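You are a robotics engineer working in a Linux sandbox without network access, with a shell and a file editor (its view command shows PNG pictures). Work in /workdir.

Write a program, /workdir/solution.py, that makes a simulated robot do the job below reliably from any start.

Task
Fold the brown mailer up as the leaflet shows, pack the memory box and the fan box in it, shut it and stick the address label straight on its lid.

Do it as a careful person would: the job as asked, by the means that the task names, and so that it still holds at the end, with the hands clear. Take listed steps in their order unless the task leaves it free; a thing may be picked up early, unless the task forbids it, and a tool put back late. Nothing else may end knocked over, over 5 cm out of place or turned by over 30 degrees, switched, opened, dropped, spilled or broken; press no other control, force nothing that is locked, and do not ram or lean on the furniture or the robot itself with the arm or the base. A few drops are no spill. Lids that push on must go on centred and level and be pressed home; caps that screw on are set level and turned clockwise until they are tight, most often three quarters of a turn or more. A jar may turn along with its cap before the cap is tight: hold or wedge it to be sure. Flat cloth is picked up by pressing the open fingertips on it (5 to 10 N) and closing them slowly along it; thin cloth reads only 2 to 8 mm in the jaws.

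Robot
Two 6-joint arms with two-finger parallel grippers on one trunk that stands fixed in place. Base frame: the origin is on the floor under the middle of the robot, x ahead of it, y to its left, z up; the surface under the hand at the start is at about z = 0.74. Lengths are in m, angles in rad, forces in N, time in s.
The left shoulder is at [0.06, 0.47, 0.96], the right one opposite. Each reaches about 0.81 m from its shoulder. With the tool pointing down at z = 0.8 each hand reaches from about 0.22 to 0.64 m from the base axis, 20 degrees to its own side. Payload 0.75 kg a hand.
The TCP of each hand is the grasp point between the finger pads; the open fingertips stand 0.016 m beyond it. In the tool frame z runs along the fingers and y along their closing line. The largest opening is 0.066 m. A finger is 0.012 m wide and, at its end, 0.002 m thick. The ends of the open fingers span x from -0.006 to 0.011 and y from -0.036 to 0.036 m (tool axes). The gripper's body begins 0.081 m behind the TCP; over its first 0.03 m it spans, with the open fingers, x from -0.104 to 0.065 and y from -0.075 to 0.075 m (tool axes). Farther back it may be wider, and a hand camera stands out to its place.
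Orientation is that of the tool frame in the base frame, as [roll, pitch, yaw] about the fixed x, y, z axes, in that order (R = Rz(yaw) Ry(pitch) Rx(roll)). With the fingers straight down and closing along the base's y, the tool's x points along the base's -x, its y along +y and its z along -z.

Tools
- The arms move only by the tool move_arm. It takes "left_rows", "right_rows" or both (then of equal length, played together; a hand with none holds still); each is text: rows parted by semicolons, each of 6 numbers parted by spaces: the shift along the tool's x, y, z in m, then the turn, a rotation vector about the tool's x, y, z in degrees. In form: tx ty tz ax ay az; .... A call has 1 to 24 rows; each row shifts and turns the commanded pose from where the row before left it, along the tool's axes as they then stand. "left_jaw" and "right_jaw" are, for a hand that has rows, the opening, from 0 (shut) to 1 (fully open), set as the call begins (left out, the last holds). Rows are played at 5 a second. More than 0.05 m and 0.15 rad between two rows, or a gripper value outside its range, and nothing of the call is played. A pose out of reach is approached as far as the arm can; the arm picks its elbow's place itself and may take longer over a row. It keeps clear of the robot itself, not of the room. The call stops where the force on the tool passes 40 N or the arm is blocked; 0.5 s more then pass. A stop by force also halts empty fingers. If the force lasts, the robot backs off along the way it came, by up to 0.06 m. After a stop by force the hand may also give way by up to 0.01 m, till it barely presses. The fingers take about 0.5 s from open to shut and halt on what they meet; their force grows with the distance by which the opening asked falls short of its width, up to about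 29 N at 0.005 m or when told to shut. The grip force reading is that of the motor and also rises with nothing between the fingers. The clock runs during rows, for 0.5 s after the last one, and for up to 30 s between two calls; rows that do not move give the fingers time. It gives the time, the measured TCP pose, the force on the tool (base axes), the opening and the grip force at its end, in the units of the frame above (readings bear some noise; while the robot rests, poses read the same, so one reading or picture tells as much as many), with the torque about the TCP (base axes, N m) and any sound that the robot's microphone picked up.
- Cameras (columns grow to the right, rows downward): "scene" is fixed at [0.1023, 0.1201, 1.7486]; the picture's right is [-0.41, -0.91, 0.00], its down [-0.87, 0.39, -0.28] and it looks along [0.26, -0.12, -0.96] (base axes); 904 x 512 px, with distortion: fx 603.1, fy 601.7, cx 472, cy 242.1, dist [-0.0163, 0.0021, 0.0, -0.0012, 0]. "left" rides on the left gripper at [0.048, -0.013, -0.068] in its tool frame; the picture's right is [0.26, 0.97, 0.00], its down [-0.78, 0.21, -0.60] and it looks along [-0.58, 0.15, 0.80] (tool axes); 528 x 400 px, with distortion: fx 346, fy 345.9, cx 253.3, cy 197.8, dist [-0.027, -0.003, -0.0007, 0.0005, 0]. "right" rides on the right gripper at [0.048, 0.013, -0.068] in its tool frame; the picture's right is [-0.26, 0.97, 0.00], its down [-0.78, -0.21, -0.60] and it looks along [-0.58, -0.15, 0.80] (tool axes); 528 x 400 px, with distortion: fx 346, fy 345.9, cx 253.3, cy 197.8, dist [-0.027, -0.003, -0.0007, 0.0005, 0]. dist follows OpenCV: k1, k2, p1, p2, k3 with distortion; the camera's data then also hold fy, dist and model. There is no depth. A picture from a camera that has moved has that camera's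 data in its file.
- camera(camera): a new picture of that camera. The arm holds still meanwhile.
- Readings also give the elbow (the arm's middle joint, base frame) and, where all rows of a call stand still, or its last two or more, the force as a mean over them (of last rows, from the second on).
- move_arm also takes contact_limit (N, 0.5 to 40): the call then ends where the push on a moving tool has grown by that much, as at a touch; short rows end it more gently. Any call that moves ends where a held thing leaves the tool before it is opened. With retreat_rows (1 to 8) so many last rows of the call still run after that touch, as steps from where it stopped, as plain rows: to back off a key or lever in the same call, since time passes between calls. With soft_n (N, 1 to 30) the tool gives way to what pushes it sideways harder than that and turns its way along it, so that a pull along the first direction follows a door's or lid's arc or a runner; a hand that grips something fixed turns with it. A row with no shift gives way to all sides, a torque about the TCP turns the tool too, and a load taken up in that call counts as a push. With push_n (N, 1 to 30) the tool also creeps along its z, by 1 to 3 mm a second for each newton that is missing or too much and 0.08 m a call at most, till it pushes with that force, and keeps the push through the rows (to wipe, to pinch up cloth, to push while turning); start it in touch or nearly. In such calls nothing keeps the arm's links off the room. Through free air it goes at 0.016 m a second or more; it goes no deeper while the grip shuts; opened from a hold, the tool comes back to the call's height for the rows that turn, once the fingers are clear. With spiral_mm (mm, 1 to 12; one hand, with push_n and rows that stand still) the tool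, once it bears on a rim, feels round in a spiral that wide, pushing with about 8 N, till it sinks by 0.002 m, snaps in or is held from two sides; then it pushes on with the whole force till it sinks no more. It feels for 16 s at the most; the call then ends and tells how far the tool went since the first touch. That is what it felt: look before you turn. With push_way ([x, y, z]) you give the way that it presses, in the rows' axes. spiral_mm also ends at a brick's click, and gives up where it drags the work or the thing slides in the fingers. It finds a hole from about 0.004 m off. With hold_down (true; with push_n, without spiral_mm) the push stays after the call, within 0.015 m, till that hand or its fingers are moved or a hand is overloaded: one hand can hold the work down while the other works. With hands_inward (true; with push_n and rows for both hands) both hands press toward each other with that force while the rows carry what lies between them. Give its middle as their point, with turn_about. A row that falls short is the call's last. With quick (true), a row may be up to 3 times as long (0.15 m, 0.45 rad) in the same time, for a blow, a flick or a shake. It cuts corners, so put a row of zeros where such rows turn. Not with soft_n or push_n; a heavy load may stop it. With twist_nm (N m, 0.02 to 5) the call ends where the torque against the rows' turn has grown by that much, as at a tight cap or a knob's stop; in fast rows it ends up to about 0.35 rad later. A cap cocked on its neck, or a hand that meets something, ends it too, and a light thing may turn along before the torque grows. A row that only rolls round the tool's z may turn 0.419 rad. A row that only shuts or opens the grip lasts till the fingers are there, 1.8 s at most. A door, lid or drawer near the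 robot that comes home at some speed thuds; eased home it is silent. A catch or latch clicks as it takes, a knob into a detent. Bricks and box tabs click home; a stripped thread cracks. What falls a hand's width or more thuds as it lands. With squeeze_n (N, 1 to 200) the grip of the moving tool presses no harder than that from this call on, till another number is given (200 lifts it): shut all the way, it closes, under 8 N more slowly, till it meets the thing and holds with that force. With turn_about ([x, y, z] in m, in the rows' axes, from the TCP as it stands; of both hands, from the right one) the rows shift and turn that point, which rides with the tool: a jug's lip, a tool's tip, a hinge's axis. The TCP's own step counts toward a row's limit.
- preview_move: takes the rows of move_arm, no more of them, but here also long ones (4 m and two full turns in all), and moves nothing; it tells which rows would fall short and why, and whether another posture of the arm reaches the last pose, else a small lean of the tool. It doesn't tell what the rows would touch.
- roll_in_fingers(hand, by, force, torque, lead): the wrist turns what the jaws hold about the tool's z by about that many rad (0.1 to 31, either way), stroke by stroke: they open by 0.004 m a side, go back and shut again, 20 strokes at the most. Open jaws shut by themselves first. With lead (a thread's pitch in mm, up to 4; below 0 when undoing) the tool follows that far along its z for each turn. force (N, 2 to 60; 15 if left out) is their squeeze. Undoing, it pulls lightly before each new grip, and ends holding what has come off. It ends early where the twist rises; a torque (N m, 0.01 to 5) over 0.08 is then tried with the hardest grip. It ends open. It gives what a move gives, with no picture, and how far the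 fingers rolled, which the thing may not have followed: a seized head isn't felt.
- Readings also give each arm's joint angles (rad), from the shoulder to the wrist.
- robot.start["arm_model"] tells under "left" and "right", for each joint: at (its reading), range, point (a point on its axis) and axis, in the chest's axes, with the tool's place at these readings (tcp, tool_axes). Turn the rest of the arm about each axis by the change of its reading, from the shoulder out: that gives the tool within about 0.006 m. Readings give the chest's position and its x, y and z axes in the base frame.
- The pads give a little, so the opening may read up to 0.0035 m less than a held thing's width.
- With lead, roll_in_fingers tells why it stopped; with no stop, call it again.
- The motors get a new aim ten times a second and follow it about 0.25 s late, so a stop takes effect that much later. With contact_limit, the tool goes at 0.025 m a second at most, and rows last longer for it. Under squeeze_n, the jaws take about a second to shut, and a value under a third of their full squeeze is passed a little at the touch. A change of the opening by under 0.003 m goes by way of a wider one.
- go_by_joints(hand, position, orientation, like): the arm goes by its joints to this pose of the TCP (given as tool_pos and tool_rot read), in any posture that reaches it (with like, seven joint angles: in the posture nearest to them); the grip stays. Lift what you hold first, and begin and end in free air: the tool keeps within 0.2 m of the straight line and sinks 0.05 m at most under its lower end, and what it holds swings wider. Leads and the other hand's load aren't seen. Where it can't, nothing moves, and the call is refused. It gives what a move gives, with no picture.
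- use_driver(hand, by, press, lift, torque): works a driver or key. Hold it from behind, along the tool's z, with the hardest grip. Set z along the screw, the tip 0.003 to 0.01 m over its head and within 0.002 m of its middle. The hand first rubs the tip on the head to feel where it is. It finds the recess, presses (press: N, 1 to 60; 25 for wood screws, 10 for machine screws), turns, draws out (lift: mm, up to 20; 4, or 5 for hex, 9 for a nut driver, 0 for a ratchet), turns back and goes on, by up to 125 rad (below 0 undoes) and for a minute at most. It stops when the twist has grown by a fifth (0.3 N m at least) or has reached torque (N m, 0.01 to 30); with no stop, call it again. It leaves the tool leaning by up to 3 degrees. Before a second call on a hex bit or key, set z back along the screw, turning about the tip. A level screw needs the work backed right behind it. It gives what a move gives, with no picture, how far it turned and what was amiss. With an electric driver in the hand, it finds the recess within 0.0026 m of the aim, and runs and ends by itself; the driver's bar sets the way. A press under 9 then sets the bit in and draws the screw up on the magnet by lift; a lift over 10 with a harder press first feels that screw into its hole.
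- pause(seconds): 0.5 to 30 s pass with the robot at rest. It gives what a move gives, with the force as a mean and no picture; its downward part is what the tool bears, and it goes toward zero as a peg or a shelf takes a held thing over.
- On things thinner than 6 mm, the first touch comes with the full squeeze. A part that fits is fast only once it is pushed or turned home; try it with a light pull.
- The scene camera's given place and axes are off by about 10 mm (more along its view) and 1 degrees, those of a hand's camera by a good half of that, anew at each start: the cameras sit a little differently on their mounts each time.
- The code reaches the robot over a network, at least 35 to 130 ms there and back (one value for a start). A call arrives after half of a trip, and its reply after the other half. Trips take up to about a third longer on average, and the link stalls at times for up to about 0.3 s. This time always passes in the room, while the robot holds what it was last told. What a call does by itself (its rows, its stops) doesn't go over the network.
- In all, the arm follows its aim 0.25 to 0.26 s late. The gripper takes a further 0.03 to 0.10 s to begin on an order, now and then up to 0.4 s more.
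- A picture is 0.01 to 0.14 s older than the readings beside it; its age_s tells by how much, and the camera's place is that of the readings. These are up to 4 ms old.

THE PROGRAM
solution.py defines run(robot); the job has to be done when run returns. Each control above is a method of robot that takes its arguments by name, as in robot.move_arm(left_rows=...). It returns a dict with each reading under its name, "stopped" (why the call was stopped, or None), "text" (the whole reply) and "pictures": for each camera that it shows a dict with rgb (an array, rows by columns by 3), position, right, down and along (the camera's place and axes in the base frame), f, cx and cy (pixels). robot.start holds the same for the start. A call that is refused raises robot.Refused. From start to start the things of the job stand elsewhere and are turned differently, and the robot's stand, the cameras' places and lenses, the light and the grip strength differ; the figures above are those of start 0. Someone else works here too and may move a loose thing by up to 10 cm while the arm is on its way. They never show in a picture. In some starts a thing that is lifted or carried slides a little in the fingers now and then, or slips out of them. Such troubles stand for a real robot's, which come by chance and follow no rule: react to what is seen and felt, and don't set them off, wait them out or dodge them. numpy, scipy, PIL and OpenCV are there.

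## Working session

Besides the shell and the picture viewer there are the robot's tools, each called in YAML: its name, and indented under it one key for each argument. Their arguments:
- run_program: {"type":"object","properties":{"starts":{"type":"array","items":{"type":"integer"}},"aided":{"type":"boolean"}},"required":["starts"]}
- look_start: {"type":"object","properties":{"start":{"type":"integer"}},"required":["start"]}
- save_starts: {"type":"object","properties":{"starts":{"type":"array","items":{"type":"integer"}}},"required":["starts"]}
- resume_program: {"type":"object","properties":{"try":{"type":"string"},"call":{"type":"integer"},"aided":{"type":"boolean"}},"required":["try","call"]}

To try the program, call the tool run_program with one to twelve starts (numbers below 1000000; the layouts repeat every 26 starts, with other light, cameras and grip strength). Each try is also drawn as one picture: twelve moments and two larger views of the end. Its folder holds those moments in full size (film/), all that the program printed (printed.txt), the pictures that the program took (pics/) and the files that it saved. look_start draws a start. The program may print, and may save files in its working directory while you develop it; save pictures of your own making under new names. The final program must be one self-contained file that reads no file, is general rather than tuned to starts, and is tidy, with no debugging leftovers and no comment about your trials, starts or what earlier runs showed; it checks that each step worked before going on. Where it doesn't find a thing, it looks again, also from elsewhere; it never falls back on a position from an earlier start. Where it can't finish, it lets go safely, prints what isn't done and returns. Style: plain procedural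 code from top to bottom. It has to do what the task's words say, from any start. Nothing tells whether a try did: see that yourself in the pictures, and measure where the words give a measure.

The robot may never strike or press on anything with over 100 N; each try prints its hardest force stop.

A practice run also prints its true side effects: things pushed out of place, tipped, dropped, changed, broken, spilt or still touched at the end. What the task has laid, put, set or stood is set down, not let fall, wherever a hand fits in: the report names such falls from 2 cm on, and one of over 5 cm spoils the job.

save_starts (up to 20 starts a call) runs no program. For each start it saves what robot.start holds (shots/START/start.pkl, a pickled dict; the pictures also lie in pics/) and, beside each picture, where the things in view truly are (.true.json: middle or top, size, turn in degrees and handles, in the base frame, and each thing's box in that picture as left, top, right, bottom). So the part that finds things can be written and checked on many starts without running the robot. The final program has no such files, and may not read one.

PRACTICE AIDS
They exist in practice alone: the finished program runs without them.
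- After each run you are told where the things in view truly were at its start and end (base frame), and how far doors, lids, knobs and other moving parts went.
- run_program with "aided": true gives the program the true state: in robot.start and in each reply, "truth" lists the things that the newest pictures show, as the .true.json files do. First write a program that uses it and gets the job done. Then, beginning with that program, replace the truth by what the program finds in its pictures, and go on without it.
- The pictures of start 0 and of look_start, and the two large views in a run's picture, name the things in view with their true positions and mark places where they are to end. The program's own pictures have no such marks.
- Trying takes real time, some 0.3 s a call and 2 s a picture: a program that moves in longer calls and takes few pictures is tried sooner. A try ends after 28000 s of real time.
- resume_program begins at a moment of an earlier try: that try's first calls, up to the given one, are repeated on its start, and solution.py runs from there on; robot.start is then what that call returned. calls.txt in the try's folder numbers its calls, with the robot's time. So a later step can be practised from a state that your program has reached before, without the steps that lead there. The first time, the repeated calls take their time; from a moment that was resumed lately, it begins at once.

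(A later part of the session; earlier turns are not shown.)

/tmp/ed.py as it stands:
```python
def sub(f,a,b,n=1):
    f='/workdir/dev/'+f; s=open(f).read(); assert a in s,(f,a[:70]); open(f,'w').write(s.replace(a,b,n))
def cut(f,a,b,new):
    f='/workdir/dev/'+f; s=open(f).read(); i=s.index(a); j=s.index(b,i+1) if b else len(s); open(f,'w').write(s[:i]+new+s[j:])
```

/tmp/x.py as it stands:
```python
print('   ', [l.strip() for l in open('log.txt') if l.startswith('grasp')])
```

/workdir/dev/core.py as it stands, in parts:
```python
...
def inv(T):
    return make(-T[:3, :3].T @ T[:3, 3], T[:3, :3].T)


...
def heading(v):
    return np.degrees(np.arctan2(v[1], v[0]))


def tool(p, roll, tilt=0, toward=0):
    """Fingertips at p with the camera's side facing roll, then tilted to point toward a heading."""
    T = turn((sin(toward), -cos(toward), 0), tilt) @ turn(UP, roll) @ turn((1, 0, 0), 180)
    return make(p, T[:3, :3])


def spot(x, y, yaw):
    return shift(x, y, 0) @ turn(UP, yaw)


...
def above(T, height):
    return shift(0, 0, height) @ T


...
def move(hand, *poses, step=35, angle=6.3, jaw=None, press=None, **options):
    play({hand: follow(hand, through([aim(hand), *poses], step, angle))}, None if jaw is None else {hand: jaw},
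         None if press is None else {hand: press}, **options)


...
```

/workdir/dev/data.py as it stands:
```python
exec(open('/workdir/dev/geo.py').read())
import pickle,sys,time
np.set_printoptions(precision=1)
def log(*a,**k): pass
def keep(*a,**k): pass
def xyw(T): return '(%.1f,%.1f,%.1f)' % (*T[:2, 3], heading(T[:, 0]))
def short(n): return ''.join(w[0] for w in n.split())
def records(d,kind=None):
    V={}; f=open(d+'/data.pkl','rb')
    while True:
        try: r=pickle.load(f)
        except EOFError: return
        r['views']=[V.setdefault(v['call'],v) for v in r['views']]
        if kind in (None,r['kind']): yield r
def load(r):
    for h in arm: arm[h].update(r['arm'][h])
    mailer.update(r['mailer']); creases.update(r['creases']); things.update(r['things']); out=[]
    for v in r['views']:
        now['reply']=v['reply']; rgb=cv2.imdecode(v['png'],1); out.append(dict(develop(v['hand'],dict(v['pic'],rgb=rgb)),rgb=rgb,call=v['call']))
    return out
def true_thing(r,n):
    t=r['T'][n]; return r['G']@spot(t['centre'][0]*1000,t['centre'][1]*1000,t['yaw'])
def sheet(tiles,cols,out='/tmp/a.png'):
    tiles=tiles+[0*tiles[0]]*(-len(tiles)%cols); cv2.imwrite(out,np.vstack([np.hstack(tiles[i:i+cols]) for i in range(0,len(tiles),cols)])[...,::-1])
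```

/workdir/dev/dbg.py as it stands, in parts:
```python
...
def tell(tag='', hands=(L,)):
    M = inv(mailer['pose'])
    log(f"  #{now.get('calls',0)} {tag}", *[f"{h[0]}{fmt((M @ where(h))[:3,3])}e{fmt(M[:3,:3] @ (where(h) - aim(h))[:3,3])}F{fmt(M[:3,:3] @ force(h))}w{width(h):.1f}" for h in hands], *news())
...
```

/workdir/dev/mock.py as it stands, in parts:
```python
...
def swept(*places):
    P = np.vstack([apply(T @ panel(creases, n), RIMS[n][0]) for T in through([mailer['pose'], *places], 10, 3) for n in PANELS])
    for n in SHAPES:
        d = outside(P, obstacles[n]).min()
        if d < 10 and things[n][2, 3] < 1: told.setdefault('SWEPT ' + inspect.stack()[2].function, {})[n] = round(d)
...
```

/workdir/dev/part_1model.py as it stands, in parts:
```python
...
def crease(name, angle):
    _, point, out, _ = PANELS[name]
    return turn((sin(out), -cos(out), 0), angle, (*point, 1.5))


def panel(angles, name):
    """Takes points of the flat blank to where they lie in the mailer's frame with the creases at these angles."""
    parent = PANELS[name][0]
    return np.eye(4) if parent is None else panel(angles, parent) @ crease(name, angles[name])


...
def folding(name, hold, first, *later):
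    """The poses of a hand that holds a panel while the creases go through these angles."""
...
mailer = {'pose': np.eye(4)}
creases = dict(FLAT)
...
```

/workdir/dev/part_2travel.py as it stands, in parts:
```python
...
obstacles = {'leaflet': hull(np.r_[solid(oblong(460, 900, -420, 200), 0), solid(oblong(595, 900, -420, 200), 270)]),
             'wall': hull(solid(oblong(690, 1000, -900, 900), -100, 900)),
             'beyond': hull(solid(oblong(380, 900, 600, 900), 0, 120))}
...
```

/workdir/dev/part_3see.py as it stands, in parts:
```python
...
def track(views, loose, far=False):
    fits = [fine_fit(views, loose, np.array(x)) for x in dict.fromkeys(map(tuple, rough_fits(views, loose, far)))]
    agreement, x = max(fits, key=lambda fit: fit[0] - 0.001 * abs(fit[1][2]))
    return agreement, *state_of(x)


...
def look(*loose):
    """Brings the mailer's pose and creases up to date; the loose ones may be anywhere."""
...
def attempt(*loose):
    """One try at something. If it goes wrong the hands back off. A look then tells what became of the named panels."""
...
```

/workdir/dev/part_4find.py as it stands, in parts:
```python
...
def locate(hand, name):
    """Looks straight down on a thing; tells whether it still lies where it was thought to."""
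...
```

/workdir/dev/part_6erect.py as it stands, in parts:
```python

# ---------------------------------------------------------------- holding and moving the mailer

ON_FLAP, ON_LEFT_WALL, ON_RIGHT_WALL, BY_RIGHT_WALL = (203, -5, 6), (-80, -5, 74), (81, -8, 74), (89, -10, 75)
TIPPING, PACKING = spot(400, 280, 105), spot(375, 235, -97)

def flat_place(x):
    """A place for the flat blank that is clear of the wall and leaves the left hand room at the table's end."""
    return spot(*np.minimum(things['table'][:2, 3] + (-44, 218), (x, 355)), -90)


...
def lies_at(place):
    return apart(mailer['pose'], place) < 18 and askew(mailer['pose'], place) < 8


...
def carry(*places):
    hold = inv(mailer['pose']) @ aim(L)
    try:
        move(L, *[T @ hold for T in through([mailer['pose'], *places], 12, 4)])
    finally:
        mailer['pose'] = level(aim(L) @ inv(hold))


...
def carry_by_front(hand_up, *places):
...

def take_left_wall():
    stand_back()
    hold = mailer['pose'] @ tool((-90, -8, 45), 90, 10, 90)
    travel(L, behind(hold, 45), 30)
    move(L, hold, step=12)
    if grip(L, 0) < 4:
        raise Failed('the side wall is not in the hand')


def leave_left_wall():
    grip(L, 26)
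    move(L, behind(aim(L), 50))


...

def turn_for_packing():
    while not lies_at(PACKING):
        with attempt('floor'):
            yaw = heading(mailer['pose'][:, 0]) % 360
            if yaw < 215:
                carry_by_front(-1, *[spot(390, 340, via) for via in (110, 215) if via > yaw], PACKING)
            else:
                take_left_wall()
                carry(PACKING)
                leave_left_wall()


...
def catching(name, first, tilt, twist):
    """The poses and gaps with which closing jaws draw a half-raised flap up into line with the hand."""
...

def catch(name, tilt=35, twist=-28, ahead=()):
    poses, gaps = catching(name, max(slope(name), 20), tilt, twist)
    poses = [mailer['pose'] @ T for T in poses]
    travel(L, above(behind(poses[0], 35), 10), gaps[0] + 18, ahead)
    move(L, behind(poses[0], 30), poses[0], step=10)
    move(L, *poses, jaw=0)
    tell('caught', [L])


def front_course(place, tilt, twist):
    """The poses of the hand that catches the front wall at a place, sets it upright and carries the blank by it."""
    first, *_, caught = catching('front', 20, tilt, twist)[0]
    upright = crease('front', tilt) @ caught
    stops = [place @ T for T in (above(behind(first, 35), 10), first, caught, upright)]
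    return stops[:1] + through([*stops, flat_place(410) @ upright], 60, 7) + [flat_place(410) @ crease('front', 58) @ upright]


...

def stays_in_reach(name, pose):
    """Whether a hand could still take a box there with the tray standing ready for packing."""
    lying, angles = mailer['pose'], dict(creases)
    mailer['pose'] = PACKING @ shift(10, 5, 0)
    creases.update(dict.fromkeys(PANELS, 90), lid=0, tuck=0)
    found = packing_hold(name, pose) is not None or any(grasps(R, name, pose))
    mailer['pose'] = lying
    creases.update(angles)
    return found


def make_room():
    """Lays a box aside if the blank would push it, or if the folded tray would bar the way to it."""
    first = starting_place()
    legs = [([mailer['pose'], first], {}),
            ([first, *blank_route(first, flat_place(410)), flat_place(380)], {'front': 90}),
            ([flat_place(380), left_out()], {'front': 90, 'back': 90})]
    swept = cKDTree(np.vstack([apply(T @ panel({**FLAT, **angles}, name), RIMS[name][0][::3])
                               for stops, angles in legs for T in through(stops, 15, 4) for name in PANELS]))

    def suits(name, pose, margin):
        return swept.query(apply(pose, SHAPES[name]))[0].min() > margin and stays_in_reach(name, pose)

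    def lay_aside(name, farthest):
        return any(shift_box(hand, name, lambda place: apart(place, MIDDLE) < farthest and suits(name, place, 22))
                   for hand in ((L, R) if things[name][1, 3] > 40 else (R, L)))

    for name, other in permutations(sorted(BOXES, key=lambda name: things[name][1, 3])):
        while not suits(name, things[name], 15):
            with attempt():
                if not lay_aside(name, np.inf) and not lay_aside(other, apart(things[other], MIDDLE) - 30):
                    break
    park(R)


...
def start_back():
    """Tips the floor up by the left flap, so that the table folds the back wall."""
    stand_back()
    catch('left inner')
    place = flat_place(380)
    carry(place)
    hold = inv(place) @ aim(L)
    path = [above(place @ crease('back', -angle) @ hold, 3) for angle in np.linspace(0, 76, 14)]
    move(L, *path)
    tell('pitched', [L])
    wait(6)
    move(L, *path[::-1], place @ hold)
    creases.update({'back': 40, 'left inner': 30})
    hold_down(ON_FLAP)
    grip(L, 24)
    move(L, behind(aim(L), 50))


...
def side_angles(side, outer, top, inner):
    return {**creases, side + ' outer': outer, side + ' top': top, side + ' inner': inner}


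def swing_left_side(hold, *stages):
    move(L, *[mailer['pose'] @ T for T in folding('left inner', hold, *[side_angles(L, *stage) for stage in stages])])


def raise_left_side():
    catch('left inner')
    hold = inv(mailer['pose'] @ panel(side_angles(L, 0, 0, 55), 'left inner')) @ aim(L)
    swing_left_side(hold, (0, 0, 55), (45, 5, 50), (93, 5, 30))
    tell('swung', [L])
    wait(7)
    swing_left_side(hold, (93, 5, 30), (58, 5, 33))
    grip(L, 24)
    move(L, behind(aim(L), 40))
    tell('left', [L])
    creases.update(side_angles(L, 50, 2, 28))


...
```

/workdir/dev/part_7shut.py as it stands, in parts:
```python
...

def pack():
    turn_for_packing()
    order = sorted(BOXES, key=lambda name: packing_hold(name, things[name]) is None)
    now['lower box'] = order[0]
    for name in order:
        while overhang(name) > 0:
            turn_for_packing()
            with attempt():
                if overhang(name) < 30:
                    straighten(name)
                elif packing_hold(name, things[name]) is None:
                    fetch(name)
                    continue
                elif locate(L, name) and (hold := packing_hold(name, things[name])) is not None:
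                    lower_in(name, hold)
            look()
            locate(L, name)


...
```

```bash
cd /workdir/dev && cat > _e.py <<'P'
from ed import *
import re
f='part_6erect.py'
sub(f, "TIPPING, PACKING = spot(400, 280, 105), spot(375, 235, -97)", "TIPPING, PACKING, SHUTTING = spot(400, 280, 105), spot(446, 400, -71), spot(375, 235, -97)")
cut(f, 'def turn_for_packing', '# ------', '''def bring_tray(place):
    while not lies_at(place):
        with attempt('floor'):
            yaw = heading(mailer['pose'][:, 0]) % 360
            if yaw < 215:
                carry_by_front(-1, *[spot(390, 340, via) for via in (110, 215) if via > yaw], place)
            else:
                take_left_wall(52)
                carry(place)
                leave_left_wall()


''')
sub(f, 'def take_left_wall():', 'def take_left_wall(height=45):')
sub(f, 'tool((-90, -8, 45), 90, 10, 90)', 'tool((-90, -8, height), 90, 10, 90)')
cut(f, 'def stays_in_reach', 'def make_room', '')
sub(f, '"""Lays a box aside if the blank would push it, or if the folded tray would bar the way to it."""', '"""Lays a box aside if the blank would push it; where there is no room for it, the other box goes first."""')
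sub(f, ' and stays_in_reach(name, pose)', '')
f='part_7shut.py'
sub(f, '''def pack():
    turn_for_packing()
''', '''def pack():
    bring_tray(PACKING)
''')
sub(f, "            turn_for_packing()\n            with attempt():", "            bring_tray(PACKING)\n            with attempt():")
sub(f, "            turn_for_packing()", "            bring_tray(SHUTTING)")
sub(f, '''            look()
            locate(L, name)
''', '''            look()
            locate(L, name)
        del obstacles[name]
''')
f='part_6erect.py'
sub(f, "def catch(name, tilt=35, twist=-28, ahead=()):", "def catch(name, tilt, twist, ahead):")
sub(f, "def front_course", "LEFT_GRASP = (35, -28)\nLEFT_HOLD = catching('left inner', 20, *LEFT_GRASP)[0][-1]\n\n\ndef front_course")
cut(f, "    catch('left inner')\n    place", "    move(L, *path)\n    tell('pitched'", '''    place = flat_place(380)
    path = [above(place @ crease('back', -angle) @ LEFT_HOLD, 3) for angle in np.linspace(0, 76, 14)]
    catch('left inner', *LEFT_GRASP, path)
    carry(place)
''')
sub(f, "    move(L, *path[::-1], place @ hold)\n    creases.update({'back': 40", "    move(L, *path[::-1], place @ LEFT_HOLD)\n    creases.update({'back': 40")
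cut(f, 'def swing_left_side', "    tell('swung'", '''def left_swing(hold, *stages):
    return [mailer['pose'] @ T for T in folding('left inner', hold, *[side_angles(L, *stage) for stage in stages])]


def raise_left_side():
    hold = inv(panel(side_angles(L, 0, 0, 55), 'left inner')) @ LEFT_HOLD
    path = left_swing(hold, (0, 0, 55), (45, 5, 50), (93, 5, 30))
    catch('left inner', *LEFT_GRASP, path)
    move(L, *path)
''')
s=open(f).read(); s=re.sub(r'swing_left_side\((.*)\)\n', r'move(L, *left_swing(\1))\n', s); open(f,'w').write(s)
sub('part_3see.py', "key=lambda fit: fit[0] - 0.001 * abs(fit[1][2]))", "key=lambda fit: fit[0] - 0.001 * (abs(fit[1][2]) + min(np.abs(fit[1][3:]).sum(), 20)))")
P
python3 _e.py; grep -n "PACKING\|turn_for_packing" part_8label.py dbg.py; cd .. && dev/b - && dev/m all F W | sed -E 's/44[0-9],39[0-9],[-0-9]*//g; s/\.0//g' | cut -c1-330; cat dev/tt.py
```

```text
03:01:10
1 KeyError('memory box') {SWEPT fold_front: {leaflet: 5}, drag: 96, flip:  push_ro132 nudge_w95 hold_do77 park77 hold_do77 park77, sets: rm310,30,90 lm rf310,30,90 lf }  bring_tray(SHUTTING)
    ~~~~~~~~~~^^^^^^^^^^
  File "/workdir/solution.py", line 1363, in bring_tray
    carry(place)
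    ~~~~~^^^^^^^
  File "/workdir/dev/mock.py", line 77, in carry
    def carry(*p): swept(*p); _carry(*p)
                   ~~~~~^^^^
  File "/workdir/dev/mock.py", line 75, in swept
    d = outside(P, obstacles[n]).min()
                   ~~~~~~~~~^^^
KeyError: 'memory box'


0 KeyError('memory box') {sets: rf475,-45,90 rm310,30,90 lm rf310,30,90 lf , drag: 67, flip:  push_ro134 nudge_w99 hold_do77 park77 hold_do77 park77}  bring_tray(SHUTTING)
    ~~~~~~~~~~^^^^^^^^^^
  File "/workdir/solution.py", line 1363, in bring_tray
    carry(place)
    ~~~~~^^^^^^^
  File "/workdir/dev/mock.py", line 77, in carry
    def carry(*p): swept(*p); _carry(*p)
                   ~~~~~^^^^
  File "/workdir/dev/mock.py", line 75, in swept
    d = outside(P, obstacles[n]).min()
                   ~~~~~~~~~^^^
KeyError: 'memory box'


2 KeyError('memory box') {sets: lm550,75,-60 lm355,120,-90 lm rf370,30,90 lf , flip:  push_ro134 nudge_w99 hold_do77 park77 hold_do77 park77}  bring_tray(SHUTTING)
    ~~~~~~~~~~^^^^^^^^^^
  File "/workdir/solution.py", line 1363, in bring_tray
    carry(place)
    ~~~~~^^^^^^^
  File "/workdir/dev/mock.py", line 77, in carry
    def carry(*p): swept(*p); _carry(*p)
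                   ~~~~~^^^^
  File "/workdir/dev/mock.py", line 75, in swept
    d = outside(P, obstacles[n]).min()
                   ~~~~~~~~~^^^
KeyError: 'memory box'


3 KeyError('memory box') {drag: 67, flip:  push_ro134 nudge_w99 hold_do77 park77 hold_do77 park77, sets: rm310,30,90 lm rf310,30,90 lf }  bring_tray(SHUTTING)
    ~~~~~~~~~~^^^^^^^^^^
  File "/workdir/solution.py", line 1363, in bring_tray
    carry(place)
    ~~~~~^^^^^^^
  File "/workdir/dev/mock.py", line 77, in carry
    def carry(*p): swept(*p); _carry(*p)
                   ~~~~~^^^^
  File "/workdir/dev/mock.py", line 75, in swept
    d = outside(P, obstacles[n]).min()
                   ~~~~~~~~~^^^
KeyError: 'memory box'


4 KeyError('memory box') {sets: rf295,-30,120 rm355,-105,-150 lf rm310,30,-90 lm , SWEPT fold_front: {leaflet: 8}, drag: 192, flip:  push_ro134 nudge_w99 hold_do77 park77 hold_do77 park77}  bring_tray(SHUTTING)
    ~~~~~~~~~~^^^^^^^^^^
  File "/workdir/solution.py", line 1363, in bring_tray
    carry(place)
    ~~~~~^^^^^^^
  File "/workdir/dev/mock.py", line 77, in carry
    def carry(*p): swept(*p); _carry(*p)
                   ~~~~~^^^^
  File "/workdir/dev/mock.py", line 75, in swept
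    d = outside(P, obstacles[n]).min()
                   ~~~~~~~~~^^^
KeyError: 'memory box'


5 KeyError('memory box') {drag: 30, flip:  push_ro132 nudge_w104 hold_do87 park87 hold_do87 park87, l:push_round<fold_right_ears: {beyond: 0}, sets: rm310,30,90 lm rf310,30,90 lf , r:take_box<bring_box: {feeder: 2}}  bring_tray(SHUTTING)
    ~~~~~~~~~~^^^^^^^^^^
  File "/workdir/solution.py", line 1363, in bring_tray
    carry(place)
    ~~~~~^^^^^^^
  File "/workdir/dev/mock.py", line 77, in carry
    def carry(*p): swept(*p); _carry(*p)
                   ~~~~~^^^^
  File "/workdir/dev/mock.py", line 75, in swept
    d = outside(P, obstacles[n]).min()
                   ~~~~~~~~~^^^
KeyError: 'memory box'


6 KeyError('memory box') {sets: rm400,-45,-30 lm rf310,30,90 lf , drag: 26, flip:  push_ro132 nudge_w95 hold_do77 park77 hold_do77 park77}  bring_tray(SHUTTING)
    ~~~~~~~~~~^^^^^^^^^^
  File "/workdir/solution.py", line 1363, in bring_tray
    carry(place)
    ~~~~~^^^^^^^
  File "/workdir/dev/mock.py", line 77, in carry
    def carry(*p): swept(*p); _carry(*p)
                   ~~~~~^^^^
  File "/workdir/dev/mock.py", line 75, in swept
    d = outside(P, obstacles[n]).min()
                   ~~~~~~~~~^^^
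KeyError: 'memory box'


7 KeyError('memory box') {sets: lm355,15,0 lm rf310,30,90 lf , flip:  push_ro134 nudge_w99 hold_do77 park77 hold_do77 park77}  bring_tray(SHUTTING)
    ~~~~~~~~~~^^^^^^^^^^
  File "/workdir/solution.py", line 1363, in bring_tray
    carry(place)
    ~~~~~^^^^^^^
  File "/workdir/dev/mock.py", line 77, in carry
    def carry(*p): swept(*p); _carry(*p)
                   ~~~~~^^^^
  File "/workdir/dev/mock.py", line 75, in swept
    d = outside(P, obstacles[n]).min()
                   ~~~~~~~~~^^^
KeyError: 'memory box'


8 KeyError('memory box') {sets: lm310,15,150 lm rf310,30,90 lf , flip:  push_ro134 nudge_w99 hold_do77 park77 hold_do77 park77}  bring_tray(SHUTTING)
    ~~~~~~~~~~^^^^^^^^^^
  File "/workdir/solution.py", line 1363, in bring_tray
    carry(place)
    ~~~~~^^^^^^^
  File "/workdir/dev/mock.py", line 77, in carry
    def carry(*p): swept(*p); _carry(*p)
                   ~~~~~^^^^
  File "/workdir/dev/mock.py", line 75, in swept
    d = outside(P, obstacles[n]).min()
                   ~~~~~~~~~^^^
KeyError: 'memory box'


9 KeyError('memory box') {sets: lf340,0,30 lf rm310,30,-90 lm , drag: 42, flip:  push_ro134 nudge_w99 hold_do77 park77 hold_do77 park77, r:take_box<bring_box: {feeder: 1}}  bring_tray(SHUTTING)
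    ~~~~~~~~~~^^^^^^^^^^
  File "/workdir/solution.py", line 1363, in bring_tray
    carry(place)
    ~~~~~^^^^^^^
  File "/workdir/dev/mock.py", line 77, in carry
    def carry(*p): swept(*p); _carry(*p)
                   ~~~~~^^^^
  File "/workdir/dev/mock.py", line 75, in swept
    d = outside(P, obstacles[n]).min()
                   ~~~~~~~~~^^^
KeyError: 'memory box'


10 KeyError('memory box') {sets: rm430,15,60 rf295,30,150 lm lf , drag: 31, flip:  push_ro134 nudge_w99 hold_do77 park77 hold_do77 park77}  bring_tray(SHUTTING)
    ~~~~~~~~~~^^^^^^^^^^
  File "/workdir/solution.py", line 1363, in bring_tray
    carry(place)
    ~~~~~^^^^^^^
  File "/workdir/dev/mock.py", line 77, in carry
    def carry(*p): swept(*p); _carry(*p)
                   ~~~~~^^^^
  File "/workdir/dev/mock.py", line 75, in swept
    d = outside(P, obstacles[n]).min()
                   ~~~~~~~~~^^^
KeyError: 'memory box'


11 KeyError('memory box') {sets: lm430,0,-90 lm lf , drag: 60, flip:  push_ro134 nudge_w99 hold_do77 park77 hold_do77 park77}  bring_tray(SHUTTING)
    ~~~~~~~~~~^^^^^^^^^^
  File "/workdir/solution.py", line 1363, in bring_tray
    carry(place)
    ~~~~~^^^^^^^
  File "/workdir/dev/mock.py", line 77, in carry
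    def carry(*p): swept(*p); _carry(*p)
                   ~~~~~^^^^
  File "/workdir/dev/mock.py", line 75, in swept
    d = outside(P, obstacles[n]).min()
                   ~~~~~~~~~^^^
KeyError: 'memory box'


12 KeyError('memory box') {drag: 143, flip:  push_ro134 nudge_w99 hold_do77 park77 hold_do77 park77, sets: rm310,30,90 lm rf310,30,90 lf }  bring_tray(SHUTTING)
    ~~~~~~~~~~^^^^^^^^^^
  File "/workdir/solution.py", line 1363, in bring_tray
    carry(place)
    ~~~~~^^^^^^^
  File "/workdir/dev/mock.py", line 77, in carry
    def carry(*p): swept(*p); _carry(*p)
                   ~~~~~^^^^
  File "/workdir/dev/mock.py", line 75, in swept
    d = outside(P, obstacles[n]).min()
                   ~~~~~~~~~^^^
KeyError: 'memory box'


13 KeyError('memory box') {drag: 103, flip:  push_ro134 nudge_w99 hold_do77 park77 hold_do77 park77, sets: lm rf310,30,90 lf }  bring_tray(SHUTTING)
    ~~~~~~~~~~^^^^^^^^^^
  File "/workdir/solution.py", line 1363, in bring_tray
    carry(place)
    ~~~~~^^^^^^^
  File "/workdir/dev/mock.py", line 77, in carry
    def carry(*p): swept(*p); _carry(*p)
                   ~~~~~^^^^
  File "/workdir/dev/mock.py", line 75, in swept
    d = outside(P, obstacles[n]).min()
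                   ~~~~~~~~~^^^
KeyError: 'memory box'


14 KeyError('memory box') {SWEPT fold_front: {leaflet: 5}, drag: 110, flip:  push_ro132 nudge_w95 hold_do77 park77 hold_do77 park77, sets: rm310,30,90 lm rf310,30,90 lf }  bring_tray(SHUTTING)
    ~~~~~~~~~~^^^^^^^^^^
  File "/workdir/solution.py", line 1363, in bring_tray
    carry(place)
    ~~~~~^^^^^^^
  File "/workdir/dev/mock.py", line 77, in carry
    def carry(*p): swept(*p); _carry(*p)
                   ~~~~~^^^^
  File "/workdir/dev/mock.py", line 75, in swept
    d = outside(P, obstacles[n]).min()
                   ~~~~~~~~~^^^
KeyError: 'memory box'


15 KeyError('memory box') {sets: rm310,15,150 lm rf310,30,90 lf , drag: 71, flip:  push_ro134 nudge_w99 hold_do77 park77 hold_do77 park77}  bring_tray(SHUTTING)
    ~~~~~~~~~~^^^^^^^^^^
  File "/workdir/solution.py", line 1363, in bring_tray
    carry(place)
    ~~~~~^^^^^^^
  File "/workdir/dev/mock.py", line 77, in carry
    def carry(*p): swept(*p); _carry(*p)
                   ~~~~~^^^^
  File "/workdir/dev/mock.py", line 75, in swept
    d = outside(P, obstacles[n]).min()
                   ~~~~~~~~~^^^
KeyError: 'memory box'


16 KeyError('memory box') {sets: rf340,0,30 lf lm310,30,90 lm , flip:  push_ro134 nudge_w99 hold_do77 park77 hold_do77 park77}  bring_tray(SHUTTING)
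    ~~~~~~~~~~^^^^^^^^^^
  File "/workdir/solution.py", line 1363, in bring_tray
    carry(place)
    ~~~~~^^^^^^^
  File "/workdir/dev/mock.py", line 77, in carry
    def carry(*p): swept(*p); _carry(*p)
                   ~~~~~^^^^
  File "/workdir/dev/mock.py", line 75, in swept
    d = outside(P, obstacles[n]).min()
                   ~~~~~~~~~^^^
KeyError: 'memory box'


17 KeyError('memory box') {flip:  push_ro134 nudge_w99 hold_do77 park77 hold_do77 park77, sets: lm rf310,30,90 lf }  bring_tray(SHUTTING)
    ~~~~~~~~~~^^^^^^^^^^
  File "/workdir/solution.py", line 1363, in bring_tray
    carry(place)
    ~~~~~^^^^^^^
  File "/workdir/dev/mock.py", line 77, in carry
    def carry(*p): swept(*p); _carry(*p)
                   ~~~~~^^^^
  File "/workdir/dev/mock.py", line 75, in swept
    d = outside(P, obstacles[n]).min()
                   ~~~~~~~~~^^^
KeyError: 'memory box'


18 KeyError('memory box') {sets: rm310,15,150 lm rf310,30,90 lf , drag: 31, flip:  push_ro134 nudge_w99 hold_do77 park77 hold_do77 park77}  bring_tray(SHUTTING)
    ~~~~~~~~~~^^^^^^^^^^
  File "/workdir/solution.py", line 1363, in bring_tray
    carry(place)
    ~~~~~^^^^^^^
  File "/workdir/dev/mock.py", line 77, in carry
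    def carry(*p): swept(*p); _carry(*p)
                   ~~~~~^^^^
  File "/workdir/dev/mock.py", line 75, in swept
    d = outside(P, obstacles[n]).min()
                   ~~~~~~~~~^^^
KeyError: 'memory box'


19 KeyError('memory box') {flip:  push_ro134 nudge_w99 hold_do77 park77 hold_do77 park77, sets: lm rf310,30,-90 lf }  bring_tray(SHUTTING)
    ~~~~~~~~~~^^^^^^^^^^
  File "/workdir/solution.py", line 1363, in bring_tray
    carry(place)
    ~~~~~^^^^^^^
  File "/workdir/dev/mock.py", line 77, in carry
    def carry(*p): swept(*p); _carry(*p)
                   ~~~~~^^^^
  File "/workdir/dev/mock.py", line 75, in swept
    d = outside(P, obstacles[n]).min()
                   ~~~~~~~~~^^^
KeyError: 'memory box'


20 KeyError('memory box') {drag: 90, flip:  push_ro132 nudge_w95 hold_do77 park77 hold_do77 park77, sets: rm310,30,90 lm rf310,30,90 lf }  bring_tray(SHUTTING)
    ~~~~~~~~~~^^^^^^^^^^
  File "/workdir/solution.py", line 1363, in bring_tray
    carry(place)
    ~~~~~^^^^^^^
  File "/workdir/dev/mock.py", line 77, in carry
    def carry(*p): swept(*p); _carry(*p)
                   ~~~~~^^^^
  File "/workdir/dev/mock.py", line 75, in swept
    d = outside(P, obstacles[n]).min()
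                   ~~~~~~~~~^^^
KeyError: 'memory box'


21 KeyError('memory box') {sets: lm430,0,-60 lm lf , drag: 79, flip:  push_ro134 nudge_w99 hold_do77 park77 hold_do77 park77}  bring_tray(SHUTTING)
    ~~~~~~~~~~^^^^^^^^^^
  File "/workdir/solution.py", line 1363, in bring_tray
    carry(place)
    ~~~~~^^^^^^^
  File "/workdir/dev/mock.py", line 77, in carry
    def carry(*p): swept(*p); _carry(*p)
                   ~~~~~^^^^
  File "/workdir/dev/mock.py", line 75, in swept
    d = outside(P, obstacles[n]).min()
                   ~~~~~~~~~^^^
KeyError: 'memory box'


23 KeyError('memory box') {drag: 43, flip:  push_ro134 nudge_w99 hold_do77 park77 hold_do77 park77, sets: lf rm310,30,-90 lm }  bring_tray(SHUTTING)
    ~~~~~~~~~~^^^^^^^^^^
  File "/workdir/solution.py", line 1363, in bring_tray
    carry(place)
    ~~~~~^^^^^^^
  File "/workdir/dev/mock.py", line 77, in carry
    def carry(*p): swept(*p); _carry(*p)
                   ~~~~~^^^^
  File "/workdir/dev/mock.py", line 75, in swept
    d = outside(P, obstacles[n]).min()
                   ~~~~~~~~~^^^
KeyError: 'memory box'


22 KeyError('memory box') {sets: rm310,15,150 lm rf310,30,90 lf , drag: 9, flip:  push_ro134 nudge_w99 hold_do77 park77 hold_do77 park77}  bring_tray(SHUTTING)
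    ~~~~~~~~~~^^^^^^^^^^
  File "/workdir/solution.py", line 1363, in bring_tray
    carry(place)
    ~~~~~^^^^^^^
  File "/workdir/dev/mock.py", line 77, in carry
    def carry(*p): swept(*p); _carry(*p)
                   ~~~~~^^^^
  File "/workdir/dev/mock.py", line 75, in swept
    d = outside(P, obstacles[n]).min()
                   ~~~~~~~~~^^^
KeyError: 'memory box'


24 KeyError('memory box') {sets: rm355,0,30 lm rf310,30,-90 lf , flip:  push_ro134 nudge_w99 hold_do77 park77 hold_do77 park77}  bring_tray(SHUTTING)
    ~~~~~~~~~~^^^^^^^^^^
  File "/workdir/solution.py", line 1363, in bring_tray
    carry(place)
    ~~~~~^^^^^^^
  File "/workdir/dev/mock.py", line 77, in carry
    def carry(*p): swept(*p); _carry(*p)
                   ~~~~~^^^^
  File "/workdir/dev/mock.py", line 75, in swept
    d = outside(P, obstacles[n]).min()
                   ~~~~~~~~~^^^
KeyError: 'memory box'


25 KeyError('memory box') {drag: 30, flip:  push_ro132 nudge_w95 hold_do77 park77 hold_do77 park77, sets: rm310,30,90 lm rf310,30,90 lf }  bring_tray(SHUTTING)
    ~~~~~~~~~~^^^^^^^^^^
  File "/workdir/solution.py", line 1363, in bring_tray
    carry(place)
    ~~~~~^^^^^^^
  File "/workdir/dev/mock.py", line 77, in carry
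    def carry(*p): swept(*p); _carry(*p)
                   ~~~~~^^^^
  File "/workdir/dev/mock.py", line 75, in swept
    d = outside(P, obstacles[n]).min()
                   ~~~~~~~~~^^^
KeyError: 'memory box'


# tt.py rundirs... [A] : replays the tracker on saved looks
import sys,glob,os; sys.path.insert(0,'/workdir/dev')
os.environ['OMP_NUM_THREADS']=os.environ['OPENBLAS_NUM_THREADS']='1'
from data import *
from multiprocessing import Pool
cv2.setNumThreads(1)
ALL='A' in sys.argv
def one(d):
    out=[]
    for r in records(d,'track'):
        if not r['T'] or r['T']['brown mailer']['tilt']>4 or len(r['views'])>2 and 'FAR' not in sys.argv: continue
        views=load(r); M=true_thing(r,'brown mailer')
        exec(open('/tmp/fix.py').read())
        TA={k:v for k,v in r['TA'].items() if not ('top' in k or 'inner' in k) or not locked(k.split()[0])}
        a,P,A=track(views,r['loose'],len(views)>2); D=inv(M)@P
        b=np.hypot(*D[:2,3])>3 or abs(heading(D[:,0]))>2 or any(abs(TA[k]-A[k])>12 for k in TA if k in r['loose']) or a<.72
        out.append(((*D[:2,3],heading(D[:,0]),a),b,' '.join([d[-11:],str(r['calls']),'%.2f'%a,xyw(D),*['%s=%.0f>%.0f/%.0f'%(short(k),creases[k],A[k],TA.get(k,np.nan)) for k in PANELS if k in r['loose'] or abs(TA.get(k,A[k])-A[k])>5]])))
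    return out
res=sum(Pool(2).map(one,sorted(sum([glob.glob('/workdir/runs/'+a) for a in sys.argv[1:]],[])),1),[])
for e,b,t in res:
    if b or ALL: print(t)
E=np.array([e for e,*_ in res]); np.set_printoptions(precision=2)
print(len(res),'looks',sum(b for _,b,_ in res),'bad; mean abs',np.minimum(np.abs(E),8).mean(0))
```

```bash
cd /workdir && sed -i "s/    for n in SHAPES:/    for n in set(SHAPES) \& set(obstacles):/" dev/mock.py && sed -i 's/| cut -c1-420$/| cut -c1-420 > \/tmp\/mock.txt; head -54 \/tmp\/mock.txt/' dev/m && sed -i "s/not locked(k.split()\[0\])/not stands(k.split()[0])/" dev/tt.py; dev/m "2 5 16 9" F | sed -E 's/44[0-9],39[0-9],[-0-9]*//g; s/\.0//g' | cut -c1-250; python3 dev/tt.py '068*' 2>&1 | tail -30 | cut -c1-130
```

```text
2  898/ 13 {sets: lm550,75,-60 lm355,120,-90 lm rf370,30,90 lf }
5  884/ 17 {drag: 30, l:push_round<fold_right_ears: {beyond: 0}, sets: rm310,30,90 lm rf310,30,90 lf , r:take_box<bring_box: {feeder: 2}}
16  879/ 15 {sets: rf340,0,30 lf lm310,30,90 lm }
9  880/ 18 {sets: lf340,0,30 lf rm310,30,-90 lm , drag: 42, r:take_box<bring_box: {feeder: 1}}
68_start106 212 0.68 (-0.7,0.7,-0.2) b=88>91/90 li=27>28/nan
68_start106 232 0.70 (0.4,-0.3,-0.3) lbe=87>86/nan
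68_start106 353 0.71 (-1.5,-0.0,-0.2)
68_start106 390 0.85 (-3.1,-1.2,-0.3) rbe=87>80/85
68_start110 483 0.64 (-2.3,-1.6,0.1) rbe=87>84/84
68_start110 572 0.70 (-1.0,-1.6,0.1) rw=95>96/nan
68_start110 908 0.72 (-0.1,0.2,0.3) l=88>82/95 t=90>90/84 lw=90>90/96
68_start112 769 0.70 (-0.6,-0.1,0.4) t=58>61/58
68_start112 925 0.64 (-1.3,-0.1,-0.3) l=88>83/96 t=90>90/84
068_start79 358 0.71 (-3.7,-1.0,0.1) rbe=87>82/84
068_start91 475 0.72 (-4.5,-0.7,0.6) rbe=87>82/85
068_start91 563 0.54 (-0.3,3.3,1.3) l=-5>-2/-9 rw=95>95/nan
068_start91 768 0.77 (-0.1,0.3,0.3) l=90>126/95 t=90>90/nan rw=90>90/96
068_start91 878 0.69 (-1.1,0.7,-0.3) l=90>89/96 t=90>90/84 rw=90>90/96
068_start92 665 0.84 (0.3,0.8,0.3) l=90>121/95 t=90>90/84 lw=90>90/96 rw=90>90/95
068_start93 614 0.66 (0.1,4.4,1.3) rw=95>96/nan
068_start93 822 0.66 (0.6,-0.6,-0.2) l=90>87/95 t=90>88/84 lw=90>90/95
068_start93 940 0.88 (-1.2,0.5,-0.1) l=90>116/95 t=90>90/84 lw=90>90/95
068_start94 394 0.65 (-1.8,-0.6,-0.1) rbe=87>87/84
068_start94 631 0.00 (1.3,-0.0,-0.6)
068_start97 347 0.66 (0.1,1.4,0.1) lo=90>89/nan li=90>90/nan
320 looks 21 bad; mean abs [0.5  0.56 0.26 0.84]
```

run_program:
  starts: [132,135,146,138,147,150,152,153,155,133,134,139]
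  aided: true

```text
start 132: the program ran to its end; ended at 981 s after 440 calls; force stops 0; side effects: mailer right inner is still touched; picture: runs/071_start132/film.png
truly, at the start (base frame, m): brown mailer middle [0.467, 0.465, 0.741], turned -115.0 degrees; memory box middle [0.49, 0.183, 0.748], turned 59.0 degrees; brown mailer inside top [0.471, 0.463, 0.743], turned -115.0 degrees; fan box middle [0.455, 0.036, 0.751], turned 28.0 degrees; address label middle [0.409, -0.125, 0.815], turned -90.0 degrees; brown mailer right front ear middle [0.338, 0.398, 0.741], turned to -0.0 degrees (shut 90.0, open 0.0); brown mailer front wall middle [0.385, 0.503, 0.741], turned to 0.0 degrees (shut 90.0, open 0.0); brown mailer right outer wall middle [0.414, 0.349, 0.741], turned to -0.0 degrees (shut 90.0, open 0.0); brown mailer right wall top middle [0.398, 0.315, 0.741], turned to 0.0 degrees (shut 90.0, open 0.0); brown mailer left front ear middle [0.435, 0.607, 0.741], turned to -0.0 degrees (shut 90.0, open 0.0); brown mailer right inner wall middle [0.382, 0.282, 0.741], turned to 0.0 degrees (shut 90.0, open 0.0); brown mailer right back ear middle [0.5, 0.323, 0.741], turned to 0.0 degrees (shut 90.0, open 0.0); brown mailer left outer wall middle [0.521, 0.58, 0.741], turned to -0.0 degrees (shut 90.0, open 0.0); brown mailer back wall middle [0.549, 0.426, 0.741], turned to -0.0 degrees (shut 90.0, open 0.0); brown mailer left wall top middle [0.537, 0.614, 0.741], turned to 0.0 degrees (shut 90.0, open 0.0); brown mailer left back ear middle [0.597, 0.531, 0.741], turned to 0.0 degrees (shut 90.0, open 0.0)
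truly, at the end (base frame, m): brown mailer middle [0.398, 0.287, 0.742], turned -115.0 degrees; memory box middle [0.541, 0.087, 0.748], turned -60.0 degrees; brown mailer inside top [0.401, 0.285, 0.744], turned -115.0 degrees; fan box middle [0.455, 0.036, 0.751], turned 28.0 degrees; address label middle [0.409, -0.125, 0.815], turned -90.0 degrees; brown mailer right inner wall middle [0.312, 0.104, 0.741], turned to 0.6 degrees (shut 90.0, open 0.0); brown mailer right wall top middle [0.328, 0.137, 0.741], turned to -0.3 degrees (shut 90.0, open 0.0); brown mailer right outer wall middle [0.344, 0.171, 0.742], turned to -0.8 degrees (shut 90.0, open 0.0); brown mailer right front ear middle [0.292, 0.21, 0.774], turned to -8.9 degrees (shut 90.0, open 0.0); brown mailer right back ear middle [0.408, 0.156, 0.776], turned to -21.7 degrees (shut 90.0, open 0.0); brown mailer tuck flap middle [0.443, 0.265, 0.951], turned to 0.1 degrees (shut 90.0, open 0.0); brown mailer right lid wing middle [0.4, 0.167, 0.866], turned to 0.4 degrees (shut 90.0, open 0.0); brown mailer lid middle [0.446, 0.264, 0.866], turned to 0.2 degrees (shut 90.0, open 0.0); brown mailer front wall middle [0.344, 0.312, 0.775], turned to 86.4 degrees (shut 90.0, open 0.0); brown mailer back wall middle [0.448, 0.263, 0.778], turned to 90.5 degrees (shut 90.0, open 0.0); brown mailer left lid wing middle [0.491, 0.361, 0.866], turned to 0.2 degrees (shut 90.0, open 0.0)
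truly, parts that move: brown mailer right front ear turns from 90 (shut) to 0 (open) degrees: -0 at the start, -22.3 to -0 on the way, -8.9 at the end; brown mailer front wall turns from 90 (shut) to 0 (open) degrees: 0 at the start, 0 to 146.2 on the way, 86.4 at the end; brown mailer right outer wall turns from 90 (shut) to 0 (open) degrees: -0 at the start, -0.8 to 12.9 on the way, -0.8 at the end; brown mailer right wall top turns from 90 (shut) to 0 (open) degrees: 0 at the start, -0.5 to 2.7 on the way, -0.3 at the end; brown mailer left front ear turns from 90 (shut) to 0 (open) degrees: -0 at the start, -22.3 to 3.2 on the way, 1.9 at the end; brown mailer right inner wall turns from 90 (shut) to 0 (open) degrees: 0 at the start, 0 to 1.2 on the way, 0.6 at the end; brown mailer right back ear turns from 90 (shut) to 0 (open) degrees: 0 at the start, -28.6 to 0.5 on the way, -21.7 at the end; brown mailer left outer wall turns from 90 (shut) to 0 (open) degrees: -0 at the start, -0.6 to 5 on the way, 0 at the end
FAILED fold_left_side

start 135: the program ran to its end; ended at 1569 s after 795 calls; force stops 0; side effects: none; picture: runs/071_start135/film.png
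truly, at the start (base frame, m): brown mailer middle [0.384, 0.199, 0.741], turned -90.0 degrees; memory box middle [0.37, -0.095, 0.748], turned 172.0 degrees; brown mailer inside top [0.388, 0.199, 0.743], turned -90.0 degrees; fan box middle [0.366, -0.207, 0.751], turned -177.0 degrees; address label middle [0.323, -0.324, 0.815], turned -87.0 degrees; brown mailer right front ear middle [0.295, 0.084, 0.741], turned to -0.0 degrees (shut 90.0, open 0.0); brown mailer right outer wall middle [0.384, 0.071, 0.741], turned to -0.0 degrees (shut 90.0, open 0.0); brown mailer front wall middle [0.294, 0.199, 0.741], turned to 0.0 degrees (shut 90.0, open 0.0); brown mailer right wall top middle [0.384, 0.034, 0.741], turned to 0.0 degrees (shut 90.0, open 0.0); brown mailer right inner wall middle [0.384, -0.003, 0.741], turned to 0.0 degrees (shut 90.0, open 0.0); brown mailer right back ear middle [0.473, 0.084, 0.741], turned to 0.0 degrees (shut 90.0, open 0.0); brown mailer back wall middle [0.475, 0.199, 0.741], turned to -0.0 degrees (shut 90.0, open 0.0); brown mailer left front ear middle [0.295, 0.314, 0.741], turned to -0.0 degrees (shut 90.0, open 0.0); mailer leaflet middle [0.572, -0.164, 0.873], turned -92.0 degrees; brown mailer left outer wall middle [0.384, 0.326, 0.741], turned to -0.0 degrees (shut 90.0, open 0.0); label feeder middle [0.349, -0.323, 0.777], turned -87.0 degrees
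truly, at the end (base frame, m): address label middle [0.396, 0.152, 0.809], turned -72.0 degrees; brown mailer lid middle [0.395, 0.174, 0.807], turned to 93.1 degrees (shut 90.0, open 0.0); brown mailer right wall top middle [0.421, 0.087, 0.809], turned to 94.7 degrees (shut 90.0, open 0.0); brown mailer left wall top middle [0.365, 0.259, 0.809], turned to 93.0 degrees (shut 90.0, open 0.0); brown mailer back wall middle [0.447, 0.19, 0.776], turned to 89.3 degrees (shut 90.0, open 0.0); label feeder middle [0.349, -0.323, 0.777], turned -87.0 degrees; brown mailer right lid wing middle [0.421, 0.098, 0.782], turned to 94.4 degrees (shut 90.0, open 0.0); brown mailer left lid wing middle [0.372, 0.25, 0.782], turned to 95.8 degrees (shut 90.0, open 0.0); brown mailer tuck flap middle [0.343, 0.157, 0.774], turned to 86.3 degrees (shut 90.0, open 0.0); brown mailer front wall middle [0.337, 0.155, 0.775], turned to 85.1 degrees (shut 90.0, open 0.0); brown mailer right inner wall middle [0.419, 0.091, 0.775], turned to 84.7 degrees (shut 90.0, open 0.0); brown mailer left inner wall middle [0.367, 0.255, 0.776], turned to 86.4 degrees (shut 90.0, open 0.0); brown mailer right back ear middle [0.451, 0.097, 0.774], turned to 89.5 degrees (shut 90.0, open 0.0); brown mailer left back ear middle [0.396, 0.269, 0.774], turned to 89.5 degrees (shut 90.0, open 0.0); brown mailer right outer wall middle [0.422, 0.084, 0.776], turned to 89.6 degrees (shut 90.0, open 0.0); brown mailer left outer wall middle [0.364, 0.262, 0.776], turned to 89.6 degrees (shut 90.0, open 0.0)
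truly, parts that move: brown mailer right front ear turns from 90 (shut) to 0 (open) degrees: -0 at the start, -23.9 to 148.6 on the way, 89.5 at the end; brown mailer right outer wall turns from 90 (shut) to 0 (open) degrees: -0 at the start, -0.7 to 90.4 on the way, 89.6 at the end; brown mailer front wall turns from 90 (shut) to 0 (open) degrees: 0 at the start, 0 to 146.8 on the way, 85.1 at the end; brown mailer right wall top turns from 90 (shut) to 0 (open) degrees: 0 at the start, -0.4 to 95.2 on the way, 94.7 at the end; brown mailer right inner wall turns from 90 (shut) to 0 (open) degrees: 0 at the start, 0 to 111.4 on the way, 84.7 at the end; brown mailer right back ear turns from 90 (shut) to 0 (open) degrees: 0 at the start, -36.2 to 143.6 on the way, 89.5 at the end; brown mailer back wall turns from 90 (shut) to 0 (open) degrees: -0 at the start, -0.1 to 150.2 on the way, 89.3 at the end; brown mailer left front ear turns from 90 (shut) to 0 (open) degrees: -0 at the start, -23.9 to 139.3 on the way, 89.5 at the end

start 146: the program ran to its end; ended at 1706 s after 883 calls; force stops 0; side effects: none; picture: runs/071_start146/film.png
truly, at the start (base frame, m): brown mailer middle [0.455, 0.312, 0.741], turned -78.0 degrees; memory box middle [0.524, -0.037, 0.748], turned 112.0 degrees; brown mailer inside top [0.459, 0.312, 0.743], turned -78.0 degrees; fan box middle [0.369, 0.006, 0.751], turned 124.0 degrees; address label middle [0.476, -0.197, 0.815], turned -104.0 degrees; brown mailer front wall middle [0.366, 0.292, 0.741], turned to 0.0 degrees (shut 90.0, open 0.0); label feeder middle [0.501, -0.204, 0.777], turned -104.0 degrees; brown mailer right front ear middle [0.392, 0.18, 0.741], turned to -0.0 degrees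 (shut 90.0, open 0.0); brown mailer left front ear middle [0.343, 0.405, 0.741], turned to -0.0 degrees (shut 90.0, open 0.0); brown mailer right outer wall middle [0.482, 0.187, 0.741], turned to -0.0 degrees (shut 90.0, open 0.0); brown mailer left outer wall middle [0.427, 0.436, 0.741], turned to -0.0 degrees (shut 90.0, open 0.0); brown mailer back wall middle [0.543, 0.331, 0.741], turned to -0.0 degrees (shut 90.0, open 0.0); brown mailer right wall top middle [0.49, 0.15, 0.741], turned to 0.0 degrees (shut 90.0, open 0.0); brown mailer right back ear middle [0.566, 0.218, 0.741], turned to 0.0 degrees (shut 90.0, open 0.0); brown mailer left wall top middle [0.419, 0.473, 0.741], turned to 0.0 degrees (shut 90.0, open 0.0); brown mailer right inner wall middle [0.498, 0.115, 0.741], turned to 0.0 degrees (shut 90.0, open 0.0)
truly, at the end (base frame, m): address label middle [0.403, 0.155, 0.809], turned -75.0 degrees; brown mailer lid middle [0.392, 0.176, 0.807], turned to 93.9 degrees (shut 90.0, open 0.0); brown mailer right wall top middle [0.412, 0.088, 0.809], turned to 92.6 degrees (shut 90.0, open 0.0); brown mailer right lid wing middle [0.414, 0.098, 0.782], turned to 94.2 degrees (shut 90.0, open 0.0); brown mailer left wall top middle [0.365, 0.262, 0.809], turned to 91.9 degrees (shut 90.0, open 0.0); brown mailer tuck flap middle [0.338, 0.161, 0.774], turned to 85.4 degrees (shut 90.0, open 0.0); brown mailer right inner wall middle [0.411, 0.091, 0.776], turned to 86.8 degrees (shut 90.0, open 0.0); brown mailer front wall middle [0.331, 0.159, 0.775], turned to 85.4 degrees (shut 90.0, open 0.0); brown mailer right front ear middle [0.379, 0.079, 0.776], turned to 89.5 degrees (shut 90.0, open 0.0); brown mailer right outer wall middle [0.413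, 0.084, 0.776], turned to 89.6 degrees (shut 90.0, open 0.0); brown mailer back wall middle [0.444, 0.19, 0.776], turned to 88.5 degrees (shut 90.0, open 0.0); brown mailer left lid wing middle [0.372, 0.253, 0.782], turned to 94.9 degrees (shut 90.0, open 0.0); brown mailer left inner wall middle [0.366, 0.258, 0.776], turned to 87.5 degrees (shut 90.0, open 0.0); brown mailer left front ear middle [0.332, 0.253, 0.776], turned to 89.5 degrees (shut 90.0, open 0.0); brown mailer left outer wall middle [0.364, 0.265, 0.776], turned to 89.6 degrees (shut 90.0, open 0.0); label feeder middle [0.501, -0.204, 0.777], turned -104.0 degrees
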